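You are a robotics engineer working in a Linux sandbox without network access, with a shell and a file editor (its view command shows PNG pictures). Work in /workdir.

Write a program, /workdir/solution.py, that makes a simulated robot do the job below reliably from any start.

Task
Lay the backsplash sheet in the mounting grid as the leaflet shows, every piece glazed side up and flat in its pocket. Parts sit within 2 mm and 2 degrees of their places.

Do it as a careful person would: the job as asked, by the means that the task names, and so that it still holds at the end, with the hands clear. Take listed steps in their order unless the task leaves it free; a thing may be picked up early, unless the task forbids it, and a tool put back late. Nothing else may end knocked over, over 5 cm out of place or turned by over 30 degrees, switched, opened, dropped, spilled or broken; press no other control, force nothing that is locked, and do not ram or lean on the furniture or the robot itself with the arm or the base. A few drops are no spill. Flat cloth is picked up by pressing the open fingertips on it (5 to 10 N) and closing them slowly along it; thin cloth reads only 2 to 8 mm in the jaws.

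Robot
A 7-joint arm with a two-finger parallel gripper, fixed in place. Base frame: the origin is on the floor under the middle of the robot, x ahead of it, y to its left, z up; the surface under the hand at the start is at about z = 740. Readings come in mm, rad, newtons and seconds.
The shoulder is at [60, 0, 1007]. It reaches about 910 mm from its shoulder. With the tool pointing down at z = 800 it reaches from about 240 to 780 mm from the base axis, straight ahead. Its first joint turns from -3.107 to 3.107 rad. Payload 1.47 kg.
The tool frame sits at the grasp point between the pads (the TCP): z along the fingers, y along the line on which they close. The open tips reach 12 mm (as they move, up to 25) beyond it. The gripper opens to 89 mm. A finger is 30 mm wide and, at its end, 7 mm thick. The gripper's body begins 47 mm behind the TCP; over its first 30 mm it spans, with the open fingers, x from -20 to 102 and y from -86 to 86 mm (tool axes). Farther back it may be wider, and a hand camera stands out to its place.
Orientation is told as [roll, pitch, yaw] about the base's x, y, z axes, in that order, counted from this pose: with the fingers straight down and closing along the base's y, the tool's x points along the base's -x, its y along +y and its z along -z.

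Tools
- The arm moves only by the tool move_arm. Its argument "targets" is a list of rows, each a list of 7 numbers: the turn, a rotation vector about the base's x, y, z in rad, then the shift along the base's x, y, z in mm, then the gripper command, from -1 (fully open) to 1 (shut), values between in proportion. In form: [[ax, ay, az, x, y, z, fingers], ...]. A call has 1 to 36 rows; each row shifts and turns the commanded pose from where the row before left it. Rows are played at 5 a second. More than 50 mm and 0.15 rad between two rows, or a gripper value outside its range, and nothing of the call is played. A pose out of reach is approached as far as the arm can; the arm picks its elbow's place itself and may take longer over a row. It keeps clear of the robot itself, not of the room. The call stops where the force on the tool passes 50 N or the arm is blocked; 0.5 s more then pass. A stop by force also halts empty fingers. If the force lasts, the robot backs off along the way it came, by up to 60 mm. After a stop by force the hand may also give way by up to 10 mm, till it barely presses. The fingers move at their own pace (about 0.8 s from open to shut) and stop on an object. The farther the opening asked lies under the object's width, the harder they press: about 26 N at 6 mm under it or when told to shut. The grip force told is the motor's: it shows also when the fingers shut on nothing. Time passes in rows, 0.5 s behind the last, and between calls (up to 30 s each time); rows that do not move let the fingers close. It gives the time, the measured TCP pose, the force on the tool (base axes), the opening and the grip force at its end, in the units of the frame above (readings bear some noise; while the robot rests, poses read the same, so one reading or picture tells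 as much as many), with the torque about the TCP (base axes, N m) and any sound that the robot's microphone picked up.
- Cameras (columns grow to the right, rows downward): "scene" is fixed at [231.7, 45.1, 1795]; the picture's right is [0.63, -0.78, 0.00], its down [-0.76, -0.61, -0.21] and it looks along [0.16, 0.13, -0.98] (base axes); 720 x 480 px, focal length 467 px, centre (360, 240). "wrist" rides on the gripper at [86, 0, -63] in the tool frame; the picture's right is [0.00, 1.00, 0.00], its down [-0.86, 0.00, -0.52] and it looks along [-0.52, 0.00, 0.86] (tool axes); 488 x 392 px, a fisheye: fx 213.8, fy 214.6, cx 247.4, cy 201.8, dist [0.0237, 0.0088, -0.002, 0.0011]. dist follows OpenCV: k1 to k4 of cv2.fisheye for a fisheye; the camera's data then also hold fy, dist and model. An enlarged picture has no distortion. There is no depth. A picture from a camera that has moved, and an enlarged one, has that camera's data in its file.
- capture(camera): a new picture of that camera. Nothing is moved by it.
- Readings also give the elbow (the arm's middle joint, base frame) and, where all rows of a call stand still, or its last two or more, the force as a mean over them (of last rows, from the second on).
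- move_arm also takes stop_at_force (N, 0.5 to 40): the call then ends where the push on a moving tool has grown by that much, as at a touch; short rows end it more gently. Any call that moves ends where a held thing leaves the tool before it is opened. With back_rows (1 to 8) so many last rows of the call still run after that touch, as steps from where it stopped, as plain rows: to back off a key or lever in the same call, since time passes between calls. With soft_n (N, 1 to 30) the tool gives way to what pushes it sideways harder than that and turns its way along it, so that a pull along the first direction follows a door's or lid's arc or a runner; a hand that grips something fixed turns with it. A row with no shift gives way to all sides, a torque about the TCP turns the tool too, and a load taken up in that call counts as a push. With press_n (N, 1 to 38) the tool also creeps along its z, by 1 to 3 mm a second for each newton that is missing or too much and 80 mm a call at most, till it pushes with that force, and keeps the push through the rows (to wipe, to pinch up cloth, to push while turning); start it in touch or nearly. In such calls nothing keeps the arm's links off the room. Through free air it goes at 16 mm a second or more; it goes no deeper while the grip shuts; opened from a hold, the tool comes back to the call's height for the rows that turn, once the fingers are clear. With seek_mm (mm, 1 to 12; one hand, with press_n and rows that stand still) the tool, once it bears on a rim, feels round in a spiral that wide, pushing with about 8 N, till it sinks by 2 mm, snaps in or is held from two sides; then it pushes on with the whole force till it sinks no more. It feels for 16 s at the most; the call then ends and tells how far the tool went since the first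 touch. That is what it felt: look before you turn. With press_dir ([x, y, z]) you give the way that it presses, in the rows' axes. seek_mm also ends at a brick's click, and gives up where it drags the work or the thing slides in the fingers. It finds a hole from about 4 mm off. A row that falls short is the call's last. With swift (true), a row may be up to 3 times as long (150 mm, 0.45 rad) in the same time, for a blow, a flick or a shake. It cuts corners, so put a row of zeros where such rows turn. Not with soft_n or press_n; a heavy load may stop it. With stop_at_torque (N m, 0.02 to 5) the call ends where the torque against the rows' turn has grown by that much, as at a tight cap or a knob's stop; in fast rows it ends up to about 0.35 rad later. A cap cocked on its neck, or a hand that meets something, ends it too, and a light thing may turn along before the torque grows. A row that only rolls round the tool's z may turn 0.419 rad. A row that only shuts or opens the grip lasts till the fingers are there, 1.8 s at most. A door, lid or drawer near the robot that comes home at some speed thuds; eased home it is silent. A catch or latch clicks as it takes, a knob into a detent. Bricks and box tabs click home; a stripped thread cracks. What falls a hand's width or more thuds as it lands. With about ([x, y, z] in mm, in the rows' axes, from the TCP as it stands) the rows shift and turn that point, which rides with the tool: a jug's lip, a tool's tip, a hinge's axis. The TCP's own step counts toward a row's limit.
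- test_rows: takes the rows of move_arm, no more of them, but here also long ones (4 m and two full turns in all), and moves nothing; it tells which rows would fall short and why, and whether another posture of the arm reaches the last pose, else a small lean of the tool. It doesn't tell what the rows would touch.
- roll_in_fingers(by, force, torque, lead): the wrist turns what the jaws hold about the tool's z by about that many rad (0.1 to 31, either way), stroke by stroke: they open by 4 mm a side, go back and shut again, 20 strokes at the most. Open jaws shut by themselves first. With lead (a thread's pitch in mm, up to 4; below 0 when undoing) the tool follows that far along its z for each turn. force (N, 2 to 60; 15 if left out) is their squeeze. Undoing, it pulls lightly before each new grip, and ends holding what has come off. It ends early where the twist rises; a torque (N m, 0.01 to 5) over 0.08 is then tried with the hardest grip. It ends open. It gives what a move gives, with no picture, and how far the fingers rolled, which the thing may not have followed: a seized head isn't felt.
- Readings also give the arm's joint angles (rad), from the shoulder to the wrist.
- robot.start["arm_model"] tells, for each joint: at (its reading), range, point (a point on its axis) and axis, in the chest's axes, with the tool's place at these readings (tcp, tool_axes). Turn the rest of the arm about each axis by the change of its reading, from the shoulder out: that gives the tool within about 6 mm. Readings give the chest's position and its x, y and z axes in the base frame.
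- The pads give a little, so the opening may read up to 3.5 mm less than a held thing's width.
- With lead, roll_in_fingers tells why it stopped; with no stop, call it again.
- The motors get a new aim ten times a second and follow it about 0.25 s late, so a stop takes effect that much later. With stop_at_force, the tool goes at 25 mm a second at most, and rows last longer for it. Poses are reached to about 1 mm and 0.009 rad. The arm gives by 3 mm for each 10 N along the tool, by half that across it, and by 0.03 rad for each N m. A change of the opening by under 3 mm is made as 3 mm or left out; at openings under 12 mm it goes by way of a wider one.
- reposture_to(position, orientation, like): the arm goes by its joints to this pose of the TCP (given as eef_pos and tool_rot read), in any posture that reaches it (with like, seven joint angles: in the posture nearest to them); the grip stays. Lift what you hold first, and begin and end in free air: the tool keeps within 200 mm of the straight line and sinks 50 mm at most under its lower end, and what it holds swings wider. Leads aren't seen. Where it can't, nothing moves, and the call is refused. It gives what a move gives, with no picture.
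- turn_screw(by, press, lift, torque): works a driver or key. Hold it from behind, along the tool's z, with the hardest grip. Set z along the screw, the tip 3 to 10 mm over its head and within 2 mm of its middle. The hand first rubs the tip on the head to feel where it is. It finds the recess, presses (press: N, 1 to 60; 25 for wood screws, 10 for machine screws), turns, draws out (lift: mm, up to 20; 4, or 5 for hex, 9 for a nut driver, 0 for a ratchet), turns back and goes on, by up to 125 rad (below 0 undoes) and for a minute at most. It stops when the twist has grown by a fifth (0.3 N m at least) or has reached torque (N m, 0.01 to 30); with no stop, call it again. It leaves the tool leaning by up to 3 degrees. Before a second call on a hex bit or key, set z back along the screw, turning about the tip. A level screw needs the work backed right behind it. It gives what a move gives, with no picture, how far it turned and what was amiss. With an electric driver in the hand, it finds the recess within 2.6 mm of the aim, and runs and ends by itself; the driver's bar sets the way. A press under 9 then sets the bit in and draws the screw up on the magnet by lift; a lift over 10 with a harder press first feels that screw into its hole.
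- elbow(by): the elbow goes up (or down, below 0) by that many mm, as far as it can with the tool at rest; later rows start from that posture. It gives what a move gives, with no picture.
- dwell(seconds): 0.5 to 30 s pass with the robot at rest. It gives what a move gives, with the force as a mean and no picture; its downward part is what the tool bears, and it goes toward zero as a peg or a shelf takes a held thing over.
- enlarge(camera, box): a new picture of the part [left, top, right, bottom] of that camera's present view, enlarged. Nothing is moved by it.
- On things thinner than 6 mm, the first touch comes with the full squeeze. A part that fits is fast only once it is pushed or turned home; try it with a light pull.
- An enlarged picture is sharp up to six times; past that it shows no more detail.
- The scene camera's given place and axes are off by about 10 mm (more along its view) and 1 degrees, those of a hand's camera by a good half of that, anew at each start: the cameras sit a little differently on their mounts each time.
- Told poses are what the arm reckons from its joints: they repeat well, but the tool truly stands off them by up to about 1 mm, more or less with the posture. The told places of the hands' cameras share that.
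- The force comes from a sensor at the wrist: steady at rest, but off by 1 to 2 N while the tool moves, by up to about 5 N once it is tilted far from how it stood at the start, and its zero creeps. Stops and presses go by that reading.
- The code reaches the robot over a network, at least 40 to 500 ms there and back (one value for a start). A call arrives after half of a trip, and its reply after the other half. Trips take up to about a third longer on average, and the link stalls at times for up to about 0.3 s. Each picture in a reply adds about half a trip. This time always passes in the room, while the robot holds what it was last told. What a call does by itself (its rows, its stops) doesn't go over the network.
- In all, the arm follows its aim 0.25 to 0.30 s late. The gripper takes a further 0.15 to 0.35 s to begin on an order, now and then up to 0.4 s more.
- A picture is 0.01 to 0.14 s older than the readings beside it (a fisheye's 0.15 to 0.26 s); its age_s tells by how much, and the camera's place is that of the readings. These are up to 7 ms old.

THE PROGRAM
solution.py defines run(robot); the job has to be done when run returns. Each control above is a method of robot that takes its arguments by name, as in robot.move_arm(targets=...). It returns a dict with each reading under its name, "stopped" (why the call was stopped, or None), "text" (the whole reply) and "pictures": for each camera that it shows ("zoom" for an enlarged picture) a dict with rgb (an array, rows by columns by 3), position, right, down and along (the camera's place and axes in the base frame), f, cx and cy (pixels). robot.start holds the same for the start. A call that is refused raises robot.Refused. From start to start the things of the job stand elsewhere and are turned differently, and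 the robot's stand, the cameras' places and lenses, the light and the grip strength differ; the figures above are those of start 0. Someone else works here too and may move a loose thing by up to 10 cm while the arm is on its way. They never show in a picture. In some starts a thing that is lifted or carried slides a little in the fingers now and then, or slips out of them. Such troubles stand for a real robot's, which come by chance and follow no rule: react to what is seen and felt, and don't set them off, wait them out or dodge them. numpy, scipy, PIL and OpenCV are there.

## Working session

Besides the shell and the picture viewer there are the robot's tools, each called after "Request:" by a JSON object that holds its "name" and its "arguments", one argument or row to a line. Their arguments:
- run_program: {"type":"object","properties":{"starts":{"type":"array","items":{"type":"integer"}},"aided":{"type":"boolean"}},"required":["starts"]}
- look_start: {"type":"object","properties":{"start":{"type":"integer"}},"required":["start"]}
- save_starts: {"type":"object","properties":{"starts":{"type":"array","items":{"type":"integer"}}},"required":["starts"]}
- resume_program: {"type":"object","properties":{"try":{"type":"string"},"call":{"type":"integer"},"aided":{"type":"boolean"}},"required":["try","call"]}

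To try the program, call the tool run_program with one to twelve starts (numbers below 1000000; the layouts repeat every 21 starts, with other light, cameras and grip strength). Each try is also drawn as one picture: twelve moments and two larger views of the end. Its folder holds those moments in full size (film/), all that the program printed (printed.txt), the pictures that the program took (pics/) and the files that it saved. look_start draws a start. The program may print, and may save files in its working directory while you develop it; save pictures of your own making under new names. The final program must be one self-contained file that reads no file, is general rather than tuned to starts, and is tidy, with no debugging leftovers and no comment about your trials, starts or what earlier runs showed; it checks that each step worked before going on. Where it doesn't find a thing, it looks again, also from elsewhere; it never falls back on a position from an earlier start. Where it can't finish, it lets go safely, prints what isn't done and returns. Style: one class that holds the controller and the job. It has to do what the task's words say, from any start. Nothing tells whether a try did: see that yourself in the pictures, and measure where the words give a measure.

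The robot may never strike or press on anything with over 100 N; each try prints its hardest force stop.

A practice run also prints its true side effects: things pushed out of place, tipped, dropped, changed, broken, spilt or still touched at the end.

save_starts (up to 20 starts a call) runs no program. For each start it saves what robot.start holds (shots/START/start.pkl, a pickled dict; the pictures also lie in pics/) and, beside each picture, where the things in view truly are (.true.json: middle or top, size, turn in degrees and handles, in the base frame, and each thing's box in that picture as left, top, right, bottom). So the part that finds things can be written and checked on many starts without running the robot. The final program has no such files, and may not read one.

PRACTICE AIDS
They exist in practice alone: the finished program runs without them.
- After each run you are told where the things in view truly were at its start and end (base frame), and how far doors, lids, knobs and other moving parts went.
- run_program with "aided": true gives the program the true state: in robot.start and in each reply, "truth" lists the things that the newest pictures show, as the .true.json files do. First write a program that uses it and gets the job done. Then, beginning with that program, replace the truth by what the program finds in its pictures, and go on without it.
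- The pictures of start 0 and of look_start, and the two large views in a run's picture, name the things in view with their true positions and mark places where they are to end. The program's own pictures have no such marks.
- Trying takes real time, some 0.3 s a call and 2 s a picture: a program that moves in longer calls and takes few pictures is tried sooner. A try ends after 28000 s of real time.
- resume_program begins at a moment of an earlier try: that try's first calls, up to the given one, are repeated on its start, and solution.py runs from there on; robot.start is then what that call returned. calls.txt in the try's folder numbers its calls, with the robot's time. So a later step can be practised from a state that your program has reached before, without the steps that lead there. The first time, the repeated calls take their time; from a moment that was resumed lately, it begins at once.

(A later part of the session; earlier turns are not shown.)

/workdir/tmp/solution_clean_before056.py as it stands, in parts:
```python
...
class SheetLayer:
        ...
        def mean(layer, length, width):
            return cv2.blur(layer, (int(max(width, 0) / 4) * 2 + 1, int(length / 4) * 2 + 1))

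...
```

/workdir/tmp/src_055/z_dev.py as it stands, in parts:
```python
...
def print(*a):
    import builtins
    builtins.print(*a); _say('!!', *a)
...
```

Request:
{"name": "run_program", "arguments": {
  "starts": [95,96,97,98,99,100,101,102,103,104,105,106]
}}

```text
start 95: the program ran to its end; ended at 491 s after 354 calls; force stops 0; side effects: none; picture: runs/056_start95/film.png
truly, at the start (base frame, mm): tile mounting grid middle [366.0, 391.0, 748.0], turned -44.0 degrees; herringbone tile middle [143.0, 463.0, 757.0], turned 24.0 degrees; herringbone tile middle [106.0, 551.0, 757.0], turned 43.0 degrees; herringbone tile middle [73.0, 649.0, 757.0], turned -151.0 degrees; herringbone tile middle [257.0, 583.0, 757.0], turned 43.0 degrees; herringbone tile middle [546.0, 279.0, 757.0], turned -38.0 degrees; herringbone tile middle [531.0, 155.0, 757.0], turned 48.0 degrees; accent tile middle [210.0, 671.0, 757.0], turned -44.0 degrees; accent tile middle [592.0, 351.0, 753.0], turned 57.0 degrees; accent tile middle [641.0, 303.0, 754.0], turned -123.0 degrees; accent tile middle [-2.0, 581.0, 757.0], turned 105.0 degrees; pencil liner middle [612.0, 149.0, 760.0], turned 48.0 degrees; brass edge trim middle [646.0, 118.0, 758.0], turned 48.0 degrees; trim board middle [569.0, 188.0, 746.0], turned -42.0 degrees
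truly, at the end (base frame, mm): tile mounting grid middle [366.0, 391.0, 748.0], turned -44.0 degrees; herringbone tile middle [412.0, 363.0, 757.0], turned 136.0 degrees; herringbone tile middle [374.0, 436.0, 757.0], turned 46.0 degrees; herringbone tile middle [264.0, 360.0, 757.0], turned -44.0 degrees; herringbone tile middle [376.0, 289.0, 757.0], turned 46.0 degrees; herringbone tile middle [338.0, 362.0, 757.0], turned 136.0 degrees; herringbone tile middle [300.0, 435.0, 757.0], turned 46.0 degrees; accent tile middle [321.0, 307.0, 757.0], turned -44.0 degrees; accent tile middle [355.0, 491.0, 757.0], turned 46.0 degrees; accent tile middle [429.0, 419.0, 757.0], turned -134.0 degrees; accent tile middle [466.0, 383.0, 757.0], turned 46.0 degrees; pencil liner middle [436.0, 462.0, 760.0], turned 136.0 degrees; brass edge trim middle [448.0, 475.0, 758.0], turned 136.0 degrees; trim board middle [569.0, 188.0, 746.0], turned -42.0 degrees; tile board middle [154.0, 596.0, 746.0], turned -47.0 degrees; backsplash leaflet middle [648.0, 570.0, 873.0], turned -35.0 degrees
The sheet is laid.

start 96: the program ran to its end; ended at 559 s after 380 calls; force stops 0; side effects: none; picture: runs/056_start96/film.png
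truly, at the start (base frame, mm): tile mounting grid middle [404.0, 434.0, 748.0], turned -43.0 degrees; herringbone tile middle [229.0, 515.0, 757.0], turned 45.0 degrees; herringbone tile middle [172.0, 571.0, 757.0], turned 45.0 degrees; herringbone tile middle [123.0, 666.0, 757.0], turned -6.0 degrees; herringbone tile middle [322.0, 608.0, 757.0], turned 45.0 degrees; herringbone tile middle [501.0, 271.0, 757.0], turned 46.0 degrees; herringbone tile middle [559.0, 215.0, 757.0], turned 46.0 degrees; accent tile middle [292.0, 675.0, 757.0], turned -67.0 degrees; accent tile middle [606.0, 376.0, 757.0], turned 86.0 degrees; accent tile middle [675.0, 334.0, 757.0], turned -162.0 degrees; accent tile middle [191.0, 783.0, 753.0], turned -17.0 degrees; pencil liner middle [639.0, 207.0, 760.0], turned 46.0 degrees; brass edge trim middle [754.0, 215.0, 755.0], turned 25.0 degrees; tile board middle [219.0, 618.0, 746.0], turned -45.0 degrees
truly, at the end (base frame, mm): tile mounting grid middle [404.0, 434.0, 748.0], turned -43.0 degrees; herringbone tile middle [377.0, 405.0, 757.0], turned 137.0 degrees; herringbone tile middle [411.0, 480.0, 757.0], turned 47.0 degrees; herringbone tile middle [303.0, 402.0, 757.0], turned -43.0 degrees; herringbone tile middle [416.0, 333.0, 757.0], turned 47.0 degrees; herringbone tile middle [450.0, 408.0, 757.0], turned -43.0 degrees; herringbone tile middle [337.0, 477.0, 757.0], turned 47.0 degrees; accent tile middle [504.0, 428.0, 757.0], turned -133.0 degrees; accent tile middle [390.0, 534.0, 757.0], turned 137.0 degrees; accent tile middle [467.0, 464.0, 757.0], turned -133.0 degrees; accent tile middle [360.0, 349.0, 757.0], turned -43.0 degrees; pencil liner middle [472.0, 508.0, 760.0], turned 137.0 degrees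; brass edge trim middle [484.0, 520.0, 758.0], turned 137.0 degrees; trim board middle [597.0, 247.0, 746.0], turned -44.0 degrees; tile board middle [219.0, 618.0, 746.0], turned -45.0 degrees
Looking again: the teal piece has slipped out
The sheet is laid.

start 97: the program ran to its end; ended at 534 s after 351 calls; force stops 0; side effects: none; picture: runs/056_start97/film.png
truly, at the start (base frame, mm): tile mounting grid middle [330.0, 396.0, 748.0], turned -40.0 degrees; herringbone tile middle [113.0, 482.0, 757.0], turned 46.0 degrees; herringbone tile middle [28.0, 509.0, 757.0], turned 40.0 degrees; herringbone tile middle [69.0, 619.0, 757.0], turned -40.0 degrees; herringbone tile middle [204.0, 577.0, 757.0], turned 46.0 degrees; herringbone tile middle [421.0, 181.0, 757.0], turned 57.0 degrees; herringbone tile middle [488.0, 138.0, 757.0], turned 57.0 degrees; accent tile middle [175.0, 650.0, 757.0], turned 98.0 degrees; accent tile middle [501.0, 324.0, 757.0], turned -63.0 degrees; accent tile middle [552.0, 238.0, 757.0], turned 57.0 degrees; accent tile middle [125.0, 754.0, 753.0], turned -71.0 degrees; pencil liner middle [568.0, 147.0, 760.0], turned 57.0 degrees; brass edge trim middle [607.0, 122.0, 758.0], turned 57.0 degrees; trim board middle [520.0, 178.0, 746.0], turned -33.0 degrees
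truly, at the end (base frame, mm): tile mounting grid middle [330.0, 396.0, 748.0], turned -40.0 degrees; herringbone tile middle [304.0, 366.0, 757.0], turned 140.0 degrees; herringbone tile middle [262.0, 436.0, 757.0], turned 50.0 degrees; herringbone tile middle [231.0, 359.0, 757.0], turned -40.0 degrees; herringbone tile middle [347.0, 296.0, 757.0], turned 50.0 degrees; herringbone tile middle [377.0, 371.0, 757.0], turned -40.0 degrees; herringbone tile middle [334.0, 442.0, 757.0], turned 50.0 degrees; accent tile middle [431.0, 395.0, 757.0], turned 50.0 degrees; accent tile middle [391.0, 429.0, 757.0], turned -40.0 degrees; accent tile middle [312.0, 496.0, 757.0], turned 50.0 degrees; accent tile middle [291.0, 309.0, 757.0], turned -130.0 degrees; pencil liner middle [395.0, 472.0, 760.0], turned 140.0 degrees; brass edge trim middle [407.0, 486.0, 758.0], turned 140.0 degrees; trim board middle [520.0, 178.0, 746.0], turned -33.0 degrees; backsplash leaflet middle [530.0, 625.0, 873.0], turned -48.0 degrees
The sheet is laid.

start 98: the program ran to its end; ended at 656 s after 356 calls; force stops 0; side effects: none; picture: runs/056_start98/film.png
truly, at the start (base frame, mm): tile mounting grid middle [358.0, 444.0, 748.0], turned -41.0 degrees; herringbone tile middle [168.0, 527.0, 757.0], turned 48.0 degrees; herringbone tile middle [109.0, 580.0, 757.0], turned 48.0 degrees; herringbone tile middle [49.0, 634.0, 757.0], turned 48.0 degrees; herringbone tile middle [256.0, 625.0, 757.0], turned 48.0 degrees; herringbone tile middle [487.0, 244.0, 757.0], turned 41.0 degrees; herringbone tile middle [498.0, 150.0, 757.0], turned 57.0 degrees; accent tile middle [231.0, 709.0, 757.0], turned -28.0 degrees; accent tile middle [576.0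, 322.0, 757.0], turned 41.0 degrees; accent tile middle [649.0, 291.0, 757.0], turned -91.0 degrees; accent tile middle [184.0, 774.0, 756.0], turned -176.0 degrees; pencil liner middle [619.0, 169.0, 760.0], turned 41.0 degrees; brass edge trim middle [650.0, 135.0, 758.0], turned 41.0 degrees; trim board middle [581.0, 213.0, 746.0], turned -49.0 degrees; backsplash leaflet middle [612.0, 625.0, 873.0], turned -48.0 degrees
truly, at the end (base frame, mm): tile mounting grid middle [358.0, 444.0, 748.0], turned -41.0 degrees; herringbone tile middle [332.0, 414.0, 757.0], turned 139.0 degrees; herringbone tile middle [364.0, 489.0, 757.0], turned 49.0 degrees; herringbone tile middle [259.0, 409.0, 757.0], turned 139.0 degrees; herringbone tile middle [374.0, 343.0, 757.0], turned 49.0 degrees; herringbone tile middle [405.0, 419.0, 757.0], turned 139.0 degrees; herringbone tile middle [290.0, 485.0, 757.0], turned 49.0 degrees; accent tile middle [459.0, 441.0, 757.0], turned -41.0 degrees; accent tile middle [342.0, 543.0, 757.0], turned 49.0 degrees; accent tile middle [420.0, 475.0, 757.0], turned -41.0 degrees; accent tile middle [317.0, 357.0, 757.0], turned 139.0 degrees; pencil liner middle [424.0, 519.0, 760.0], turned 139.0 degrees; brass edge trim middle [436.0, 533.0, 758.0], turned 139.0 degrees; tile board middle [153.0, 629.0, 746.0], turned -42.0 degrees; trim board middle [581.0, 213.0, 746.0], turned -49.0 degrees; backsplash leaflet middle [612.0, 625.0, 873.0], turned -48.0 degrees
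The sheet is laid.

start 99: the program ran to its end; ended at 615 s after 403 calls; force stops 0; side effects: none; picture: runs/056_start99/film.png
truly, at the start (base frame, mm): tile mounting grid middle [483.0, 148.0, 748.0], turned -92.0 degrees; herringbone tile middle [446.0, 350.0, 757.0], turned 6.0 degrees; herringbone tile middle [438.0, 429.0, 757.0], turned 6.0 degrees; herringbone tile middle [410.0, 538.0, 757.0], turned 63.0 degrees; herringbone tile middle [577.0, 363.0, 757.0], turned 6.0 degrees; herringbone tile middle [499.0, -38.0, 757.0], turned -6.0 degrees; herringbone tile middle [421.0, -119.0, 757.0], turned -7.0 degrees; accent tile middle [571.0, 443.0, 757.0], turned 6.0 degrees; accent tile middle [591.0, -43.0, 757.0], turned -14.0 degrees; accent tile middle [597.0, -136.0, 757.0], turned 79.0 degrees; accent tile middle [502.0, 561.0, 756.0], turned 69.0 degrees; pencil liner middle [532.0, -185.0, 760.0], turned -6.0 degrees; brass edge trim middle [527.0, -231.0, 758.0], turned -6.0 degrees; trim board middle [539.0, -128.0, 746.0], turned -96.0 degrees
truly, at the end (base frame, mm): tile mounting grid middle [537.0, 154.0, 748.0], turned -92.0 degrees; herringbone tile middle [497.0, 156.0, 757.0], turned 88.0 degrees; herringbone tile middle [576.0, 179.0, 757.0], turned -2.0 degrees; herringbone tile middle [447.0, 210.0, 757.0], turned 88.0 degrees; herringbone tile middle [468.0, 79.0, 757.0], turned -2.0 degrees; herringbone tile middle [547.0, 102.0, 757.0], turned 88.0 degrees; herringbone tile middle [526.0, 233.0, 757.0], turned -2.0 degrees; accent tile middle [598.0, 74.0, 757.0], turned -2.0 degrees; accent tile middle [604.0, 230.0, 757.0], turned -2.0 degrees; accent tile middle [600.0, 126.0, 757.0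], turned 88.0 degrees; accent tile middle [444.0, 132.0, 757.0], turned -2.0 degrees; pencil liner middle [637.0, 150.0, 760.0], turned 88.0 degrees; brass edge trim middle [654.0, 150.0, 758.0], turned 88.0 degrees; trim board middle [539.0, -128.0, 746.0], turned -96.0 degrees; backsplash leaflet middle [837.0, 203.0, 873.0], turned -96.0 degrees
truly, parts that move: kettle switch turns from 0 (shut) to 14 (open) degrees: 0 at the start, 0 to 0 on the way, 0 at the end
Looking again: the grid has been moved
Looking again: the teal piece has slipped out
The sheet is laid.

start 100: the program ran to its end; ended at 551 s after 364 calls; force stops 0; side effects: none; picture: runs/056_start100/film.png
truly, at the start (base frame, mm): tile mounting grid middle [488.0, 449.0, 748.0], turned -45.0 degrees; herringbone tile middle [276.0, 514.0, 757.0], turned 42.0 degrees; herringbone tile middle [245.0, 597.0, 757.0], turned -131.0 degrees; herringbone tile middle [106.0, 606.0, 755.0], turned -45.0 degrees; herringbone tile middle [414.0, 621.0, 757.0], turned 26.0 degrees; herringbone tile middle [556.0, 276.0, 757.0], turned 49.0 degrees; herringbone tile middle [633.0, 205.0, 757.0], turned 45.0 degrees; accent tile middle [175.0, 661.0, 757.0], turned 64.0 degrees; accent tile middle [660.0, 345.0, 757.0], turned 45.0 degrees; accent tile middle [716.0, 288.0, 757.0], turned 45.0 degrees; accent tile middle [269.0, 765.0, 757.0], turned 121.0 degrees; pencil liner middle [713.0, 195.0, 760.0], turned 45.0 degrees; brass edge trim middle [745.0, 163.0, 758.0], turned 45.0 degrees; tile board middle [272.0, 618.0, 746.0], turned -48.0 degrees
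truly, at the end (base frame, mm): tile mounting grid middle [488.0, 449.0, 748.0], turned -45.0 degrees; herringbone tile middle [459.0, 422.0, 757.0], turned 135.0 degrees; herringbone tile middle [497.0, 495.0, 757.0], turned -135.0 degrees; herringbone tile middle [386.0, 422.0, 757.0], turned -45.0 degrees; herringbone tile middle [496.0, 348.0, 757.0], turned 45.0 degrees; herringbone tile middle [533.0, 421.0, 757.0], turned -45.0 degrees; herringbone tile middle [423.0, 495.0, 757.0], turned 45.0 degrees; accent tile middle [588.0, 439.0, 757.0], turned 45.0 degrees; accent tile middle [477.0, 550.0, 757.0], turned 45.0 degrees; accent tile middle [552.0, 476.0, 757.0], turned 45.0 degrees; accent tile middle [440.0, 366.0, 757.0], turned 45.0 degrees; pencil liner middle [559.0, 519.0, 760.0], turned 135.0 degrees; brass edge trim middle [571.0, 532.0, 758.0], turned 135.0 degrees; trim board middle [672.0, 236.0, 746.0], turned -45.0 degrees; backsplash leaflet middle [616.0, 728.0, 873.0], turned -45.0 degrees
Looking again: the teal piece has slipped out
The sheet is laid.

start 101: the program ran to its end; ended at 535 s after 369 calls; force stops 0; side effects: none; picture: runs/056_start101/film.png
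truly, at the start (base frame, mm): tile mounting grid middle [383.0, 400.0, 748.0], turned -45.0 degrees; herringbone tile middle [157.0, 425.0, 757.0], turned 42.0 degrees; herringbone tile middle [131.0, 529.0, 757.0], turned -60.0 degrees; herringbone tile middle [11.0, 591.0, 757.0], turned 86.0 degrees; herringbone tile middle [263.0, 575.0, 757.0], turned 44.0 degrees; herringbone tile middle [463.0, 224.0, 757.0], turned 49.0 degrees; herringbone tile middle [523.0, 171.0, 757.0], turned 49.0 degrees; accent tile middle [133.0, 684.0, 757.0], turned -130.0 degrees; accent tile middle [559.0, 268.0, 757.0], turned -73.0 degrees; accent tile middle [626.0, 330.0, 753.0], turned -143.0 degrees; accent tile middle [199.0, 727.0, 757.0], turned 9.0 degrees; pencil liner middle [603.0, 166.0, 760.0], turned 49.0 degrees; brass edge trim middle [638.0, 136.0, 758.0], turned 49.0 degrees; tile board middle [159.0, 586.0, 746.0], turned -46.0 degrees
truly, at the end (base frame, mm): tile mounting grid middle [383.0, 400.0, 748.0], turned -45.0 degrees; herringbone tile middle [428.0, 372.0, 757.0], turned -45.0 degrees; herringbone tile middle [391.0, 445.0, 757.0], turned -135.0 degrees; herringbone tile middle [281.0, 372.0, 757.0], turned 135.0 degrees; herringbone tile middle [392.0, 299.0, 757.0], turned 45.0 degrees; herringbone tile middle [355.0, 372.0, 757.0], turned 135.0 degrees; herringbone tile middle [318.0, 446.0, 757.0], turned 45.0 degrees; accent tile middle [483.0, 390.0, 757.0], turned -135.0 degrees; accent tile middle [373.0, 500.0, 757.0], turned -45.0 degrees; accent tile middle [446.0, 427.0, 757.0], turned -135.0 degrees; accent tile middle [336.0, 317.0, 757.0], turned -44.0 degrees; pencil liner middle [454.0, 471.0, 760.0], turned 135.0 degrees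; brass edge trim middle [466.0, 484.0, 758.0], turned 135.0 degrees; trim board middle [560.0, 205.0, 746.0], turned -41.0 degrees; tile board middle [159.0, 586.0, 746.0], turned -46.0 degrees; backsplash leaflet middle [569.0, 667.0, 873.0], turned -54.0 degrees
The sheet is laid.

start 102: the program ran to its end; ended at 494 s after 340 calls; force stops 0; side effects: none; picture: runs/056_start102/film.png
truly, at the start (base frame, mm): tile mounting grid middle [384.0, 308.0, 748.0], turned -39.0 degrees; herringbone tile middle [166.0, 348.0, 757.0], turned 44.0 degrees; herringbone tile middle [127.0, 456.0, 757.0], turned 46.0 degrees; herringbone tile middle [69.0, 512.0, 757.0], turned 46.0 degrees; herringbone tile middle [276.0, 495.0, 757.0], turned 46.0 degrees; herringbone tile middle [492.0, 138.0, 757.0], turned 40.0 degrees; herringbone tile middle [544.0, 77.0, 757.0], turned 40.0 degrees; accent tile middle [182.0, 559.0, 757.0], turned 29.0 degrees; accent tile middle [582.0, 214.0, 757.0], turned 40.0 degrees; accent tile middle [635.0, 140.0, 757.0], turned 110.0 degrees; accent tile middle [155.0, 657.0, 757.0], turned 32.0 degrees; pencil liner middle [623.0, 61.0, 760.0], turned 40.0 degrees; brass edge trim middle [652.0, 26.0, 758.0], turned 40.0 degrees; trim board middle [585.0, 105.0, 746.0], turned -50.0 degrees
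truly, at the end (base frame, mm): tile mounting grid middle [384.0, 308.0, 748.0], turned -39.0 degrees; herringbone tile middle [432.0, 284.0, 757.0], turned -39.0 degrees; herringbone tile middle [404.0, 207.0, 757.0], turned 51.0 degrees; herringbone tile middle [287.0, 269.0, 757.0], turned -39.0 degrees; herringbone tile middle [388.0, 354.0, 757.0], turned 52.0 degrees; herringbone tile middle [360.0, 277.0, 757.0], turned -39.0 degrees; herringbone tile middle [315.0, 346.0, 757.0], turned 51.0 degrees; accent tile middle [485.0, 309.0, 757.0], turned -39.0 degrees; accent tile middle [364.0, 407.0, 757.0], turned 51.0 degrees; accent tile middle [445.0, 341.0, 757.0], turned 141.0 degrees; accent tile middle [347.0, 220.0, 757.0], turned -38.0 degrees; pencil liner middle [446.0, 386.0, 760.0], turned -39.0 degrees; brass edge trim middle [458.0, 400.0, 758.0], turned -39.0 degrees; trim board middle [585.0, 105.0, 746.0], turned -50.0 degrees; tile board middle [173.0, 503.0, 746.0], turned -44.0 degrees; backsplash leaflet middle [605.0, 531.0, 873.0], turned -46.0 degrees
truly, parts that move: kettle switch turns from 0 (shut) to 14 (open) degrees: 0 at the start, 0 to 0 on the way, 0 at the end
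The sheet is laid.

start 103: the program ran to its end; ended at 537 s after 381 calls; force stops 0; side effects: none; picture: runs/056_start103/film.png
truly, at the start (base frame, mm): tile mounting grid middle [350.0, 339.0, 748.0], turned -46.0 degrees; herringbone tile middle [151.0, 444.0, 757.0], turned 42.0 degrees; herringbone tile middle [3.0, 503.0, 754.0], turned -56.0 degrees; herringbone tile middle [45.0, 613.0, 757.0], turned 54.0 degrees; herringbone tile middle [249.0, 532.0, 757.0], turned 42.0 degrees; herringbone tile middle [436.0, 174.0, 757.0], turned 42.0 degrees; herringbone tile middle [489.0, 114.0, 757.0], turned 42.0 degrees; accent tile middle [197.0, 593.0, 757.0], turned 42.0 degrees; accent tile middle [550.0, 265.0, 757.0], turned -170.0 degrees; accent tile middle [577.0, 193.0, 757.0], turned 42.0 degrees; accent tile middle [154.0, 725.0, 756.0], turned -169.0 degrees; pencil liner middle [569.0, 101.0, 760.0], turned 42.0 degrees; brass edge trim middle [599.0, 67.0, 758.0], turned 42.0 degrees; trim board middle [530.0, 144.0, 746.0], turned -48.0 degrees
truly, at the end (base frame, mm): tile mounting grid middle [350.0, 339.0, 748.0], turned -46.0 degrees; herringbone tile middle [321.0, 311.0, 757.0], turned 134.0 degrees; herringbone tile middle [356.0, 238.0, 757.0], turned -136.0 degrees; herringbone tile middle [247.0, 313.0, 757.0], turned 134.0 degrees; herringbone tile middle [286.0, 385.0, 757.0], turned 44.0 degrees; herringbone tile middle [394.0, 310.0, 757.0], turned -46.0 degrees; herringbone tile middle [359.0, 384.0, 757.0], turned 44.0 degrees; accent tile middle [450.0, 327.0, 757.0], turned 43.0 degrees; accent tile middle [414.0, 365.0, 757.0], turned -136.0 degrees; accent tile middle [343.0, 440.0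, 757.0], turned 44.0 degrees; accent tile middle [301.0, 256.0, 757.0], turned 134.0 degrees; pencil liner middle [422.0, 408.0, 760.0], turned 134.0 degrees; brass edge trim middle [435.0, 421.0, 758.0], turned 134.0 degrees; trim board middle [530.0, 144.0, 746.0], turned -48.0 degrees; backsplash leaflet middle [586.0, 544.0, 873.0], turned -37.0 degrees
The sheet is laid.

start 104: the program ran to its end; ended at 577 s after 385 calls; force stops 0; side effects: none; picture: runs/056_start104/film.png
truly, at the start (base frame, mm): tile mounting grid middle [348.0, 436.0, 748.0], turned -45.0 degrees; herringbone tile middle [132.0, 476.0, 757.0], turned -154.0 degrees; herringbone tile middle [97.0, 555.0, 757.0], turned 48.0 degrees; herringbone tile middle [9.0, 625.0, 757.0], turned 161.0 degrees; herringbone tile middle [290.0, 635.0, 757.0], turned -148.0 degrees; herringbone tile middle [435.0, 261.0, 757.0], turned 45.0 degrees; herringbone tile middle [500.0, 212.0, 757.0], turned -123.0 degrees; accent tile middle [217.0, 714.0, 754.0], turned 143.0 degrees; accent tile middle [498.0, 353.0, 757.0], turned 141.0 degrees; accent tile middle [578.0, 299.0, 757.0], turned 170.0 degrees; accent tile middle [110.0, 750.0, 757.0], turned 68.0 degrees; pencil liner middle [571.0, 195.0, 760.0], turned 45.0 degrees; brass edge trim middle [654.0, 209.0, 758.0], turned 58.0 degrees; trim board middle [530.0, 236.0, 746.0], turned -45.0 degrees
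truly, at the end (base frame, mm): tile mounting grid middle [348.0, 436.0, 748.0], turned -45.0 degrees; herringbone tile middle [319.0, 408.0, 757.0], turned -45.0 degrees; herringbone tile middle [283.0, 481.0, 757.0], turned 45.0 degrees; herringbone tile middle [246.0, 407.0, 757.0], turned 135.0 degrees; herringbone tile middle [356.0, 334.0, 757.0], turned -135.0 degrees; herringbone tile middle [393.0, 407.0, 757.0], turned 135.0 degrees; herringbone tile middle [356.0, 481.0, 757.0], turned -135.0 degrees; accent tile middle [301.0, 352.0, 757.0], turned 135.0 degrees; accent tile middle [338.0, 536.0, 757.0], turned 135.0 degrees; accent tile middle [411.0, 462.0, 757.0], turned -135.0 degrees; accent tile middle [449.0, 426.0, 757.0], turned 45.0 degrees; pencil liner middle [419.0, 506.0, 760.0], turned 135.0 degrees; brass edge trim middle [431.0, 519.0, 758.0], turned 135.0 degrees; trim board middle [530.0, 236.0, 746.0], turned -45.0 degrees; backsplash leaflet middle [626.0, 619.0, 873.0], turned -41.0 degrees; tile board middle [141.0, 604.0, 746.0], turned -42.0 degrees
Looking again: the liner piece isn't where it was seen
The sheet is laid.

start 105: the program ran to its end; ended at 591 s after 350 calls; force stops 0; side effects: none; picture: runs/056_start105/film.png
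truly, at the start (base frame, mm): tile mounting grid middle [512.0, 152.0, 748.0], turned -87.0 degrees; herringbone tile middle [396.0, 350.0, 757.0], turned -10.0 degrees; herringbone tile middle [422.0, 429.0, 757.0], turned -4.0 degrees; herringbone tile middle [483.0, 536.0, 757.0], turned 106.0 degrees; herringbone tile middle [548.0, 340.0, 757.0], turned -4.0 degrees; herringbone tile middle [387.0, -56.0, 757.0], turned -5.0 degrees; herringbone tile middle [431.0, -122.0, 757.0], turned -5.0 degrees; accent tile middle [521.0, 418.0, 757.0], turned 114.0 degrees; accent tile middle [556.0, -53.0, 757.0], turned -5.0 degrees; accent tile middle [548.0, -133.0, 757.0], turned -5.0 degrees; accent tile middle [561.0, 500.0, 757.0], turned -4.0 degrees; pencil liner middle [475.0, -189.0, 760.0], turned -5.0 degrees; brass edge trim middle [471.0, -235.0, 758.0], turned -5.0 degrees; trim board middle [480.0, -132.0, 746.0], turned -95.0 degrees
truly, at the end (base frame, mm): tile mounting grid middle [512.0, 152.0, 748.0], turned -87.0 degrees; herringbone tile middle [473.0, 150.0, 757.0], turned 93.0 degrees; herringbone tile middle [549.0, 180.0, 757.0], turned 3.0 degrees; herringbone tile middle [418.0, 200.0, 757.0], turned 93.0 degrees; herringbone tile middle [451.0, 71.0, 757.0], turned 3.0 degrees; herringbone tile middle [527.0, 101.0, 757.0], turned 93.0 degrees; herringbone tile middle [494.0, 230.0, 757.0], turned 3.0 degrees; accent tile middle [580.0, 78.0, 757.0], turned 93.0 degrees; accent tile middle [578.0, 130.0, 757.0], turned 3.0 degrees; accent tile middle [572.0, 234.0, 757.0], turned 3.0 degrees; accent tile middle [422.0, 122.0, 757.0], turned -87.0 degrees; pencil liner middle [612.0, 157.0, 760.0], turned 93.0 degrees; brass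 edge trim middle [630.0, 159.0, 758.0], turned 93.0 degrees; trim board middle [480.0, -132.0, 746.0], turned -95.0 degrees; backsplash leaflet middle [784.0, 261.0, 873.0], turned -86.0 degrees
The sheet is laid.

start 106: the program ran to its end; ended at 712 s after 382 calls; force stops 0; side effects: none; picture: runs/056_start106/film.png
truly, at the start (base frame, mm): tile mounting grid middle [424.0, 409.0, 748.0], turned -42.0 degrees; herringbone tile middle [222.0, 529.0, 757.0], turned 48.0 degrees; herringbone tile middle [163.0, 583.0, 757.0], turned 48.0 degrees; herringbone tile middle [46.0, 634.0, 757.0], turned -46.0 degrees; herringbone tile middle [344.0, 679.0, 757.0], turned 61.0 degrees; herringbone tile middle [509.0, 232.0, 757.0], turned 42.0 degrees; herringbone tile middle [563.0, 172.0, 757.0], turned 42.0 degrees; accent tile middle [283.0, 749.0, 753.0], turned -20.0 degrees; accent tile middle [637.0, 350.0, 757.0], turned -101.0 degrees; accent tile middle [662.0, 267.0, 757.0], turned -133.0 degrees; accent tile middle [201.0, 707.0, 757.0], turned 17.0 degrees; pencil liner middle [642.0, 159.0, 760.0], turned 42.0 degrees; brass edge trim middle [641.0, 98.0, 758.0], turned -134.0 degrees; trim board middle [603.0, 202.0, 746.0], turned -48.0 degrees
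truly, at the end (base frame, mm): tile mounting grid middle [424.0, 409.0, 748.0], turned -42.0 degrees; herringbone tile middle [397.0, 380.0, 757.0], turned -41.0 degrees; herringbone tile middle [430.0, 456.0, 757.0], turned 49.0 degrees; herringbone tile middle [324.0, 376.0, 757.0], turned -42.0 degrees; herringbone tile middle [438.0, 308.0, 757.0], turned 49.0 degrees; herringbone tile middle [470.0, 384.0, 757.0], turned -42.0 degrees; herringbone tile middle [356.0, 450.0, 757.0], turned 49.0 degrees; accent tile middle [382.0, 323.0, 757.0], turned -42.0 degrees; accent tile middle [486.0, 440.0, 757.0], turned -42.0 degrees; accent tile middle [408.0, 509.0, 757.0], turned -131.0 degrees; accent tile middle [525.0, 406.0, 757.0], turned -42.0 degrees; pencil liner middle [490.0, 484.0, 760.0], turned -42.0 degrees; brass edge trim middle [502.0, 498.0, 758.0], turned 138.0 degrees; trim board middle [603.0, 202.0, 746.0], turned -48.0 degrees; tile board middle [207.0, 632.0, 746.0], turned -42.0 degrees; backsplash leaflet middle [648.0, 670.0, 873.0], turned -41.0 degrees
The sheet is laid.
```

```bash
cd /workdir; ls runs/056_start99; cat > tmp/check056.py <<'EOF'
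import numpy as np
E={
95:((366,391,-44),[(412,363,136),(374,436,46),(264,360,-44),(376,289,46),(338,362,136),(300,435,46),(321,307,-44),(355,491,46),(429,419,-134),(466,383,46),(436,462,136),(448,475,136)]),
96:((404,434,-43),[(377,405,137),(411,480,47),(303,402,-43),(416,333,47),(450,408,-43),(337,477,47),(504,428,-133),(390,534,137),(467,464,-133),(360,349,-43),(472,508,137),(484,520,137)]),
97:((330,396,-40),[(304,366,140),(262,436,50),(231,359,-40),(347,296,50),(377,371,-40),(334,442,50),(431,395,50),(391,429,-40),(312,496,50),(291,309,-130),(395,472,140),(407,486,140)]),
98:((358,444,-41),[(332,414,139),(364,489,49),(259,409,139),(374,343,49),(405,419,139),(290,485,49),(459,441,-41),(342,543,49),(420,475,-41),(317,357,139),(424,519,139),(436,533,139)]),
99:((537,154,-92),[(497,156,88),(576,179,-2),(447,210,88),(468,79,-2),(547,102,88),(526,233,-2),(598,74,-2),(604,230,-2),(600,126,88),(444,132,-2),(637,150,88),(654,150,88)]),
100:((488,449,-45),[(459,422,135),(497,495,-135),(386,422,-45),(496,348,45),(533,421,-45),(423,495,45),(588,439,45),(477,550,45),(552,476,45),(440,366,45),(559,519,135),(571,532,135)]),
101:((383,400,-45),[(428,372,-45),(391,445,-135),(281,372,135),(392,299,45),(355,372,135),(318,446,45),(483,390,-135),(373,500,-45),(446,427,-135),(336,317,-44),(454,471,135),(466,484,135)]),
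102:((384,308,-39),[(432,284,-39),(404,207,51),(287,269,-39),(388,354,52),(360,277,-39),(315,346,51),(485,309,-39),(364,407,51),(445,341,141),(347,220,-38),(446,386,-39),(458,400,-39)]),
103:((350,339,-46),[(321,311,134),(356,238,-136),(247,313,134),(286,385,44),(394,310,-46),(359,384,44),(450,327,43),(414,365,-136),(343,440,44),(301,256,134),(422,408,134),(435,421,134)]),
104:((348,436,-45),[(319,408,-45),(283,481,45),(246,407,135),(356,334,-135),(393,407,135),(356,481,-135),(301,352,135),(338,536,135),(411,462,-135),(449,426,45),(419,506,135),(431,519,135)]),
105:((512,152,-87),[(473,150,93),(549,180,3),(418,200,93),(451,71,3),(527,101,93),(494,230,3),(580,78,93),(578,130,3),(572,234,3),(422,122,-87),(612,157,93),(630,159,93)]),
106:((424,409,-42),[(397,380,-41),(430,456,49),(324,376,-42),(438,308,49),(470,384,-42),(356,450,49),(382,323,-42),(486,440,-42),(408,509,-131),(525,406,-42),(490,484,-42),(502,498,138)]),
}
P=np.array([(0,118),(0,100),(52,12),(0,-40),(-52,-92),(-78,-14),(-26,38),(78,-66),(-78,64),(26,64),(78,64),(26,-92)],float)
for s,((gx,gy,ga),pcs) in E.items():
    best=None
    for da in np.linspace(-.5,.5,11):   # the told angle is rounded to a degree
        a=np.radians(ga+da); R=np.array([[np.cos(a),np.sin(a)],[-np.sin(a),np.cos(a)]])
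        L=(np.array(pcs)[:,:2]-(gx,gy))@R.T
        D=np.linalg.norm(L[:,None]-P,axis=2); 
        r=(np.sqrt((D.min(1)**2).mean()),D.min(1).max(),len(set(D.argmin(1))))
        best=r if best is None or r<best else best
    ang=max(abs((p[2]-ga+45)%90-45) for p in pcs)
    print(s,"worst %.1f mm"%best[1],"pockets",best[2],"worst angle",ang)
EOF
python3 tmp/check056.py; cmp solution.py tmp/solution_clean_before056.py && echo unchanged
```

```text
calls.txt
film
film.png
pics
printed.txt
solution.py
95 worst 1.3 mm pockets 12 worst angle 0
96 worst 0.8 mm pockets 12 worst angle 0
97 worst 0.9 mm pockets 12 worst angle 0
98 worst 0.9 mm pockets 12 worst angle 0
99 worst 1.1 mm pockets 12 worst angle 0
100 worst 1.7 mm pockets 12 worst angle 0
101 worst 1.0 mm pockets 12 worst angle 1
102 worst 1.2 mm pockets 12 worst angle 1
103 worst 1.0 mm pockets 12 worst angle 1
104 worst 1.0 mm pockets 12 worst angle 0
105 worst 1.1 mm pockets 12 worst angle 0
106 worst 1.3 mm pockets 12 worst angle 1
unchanged
```

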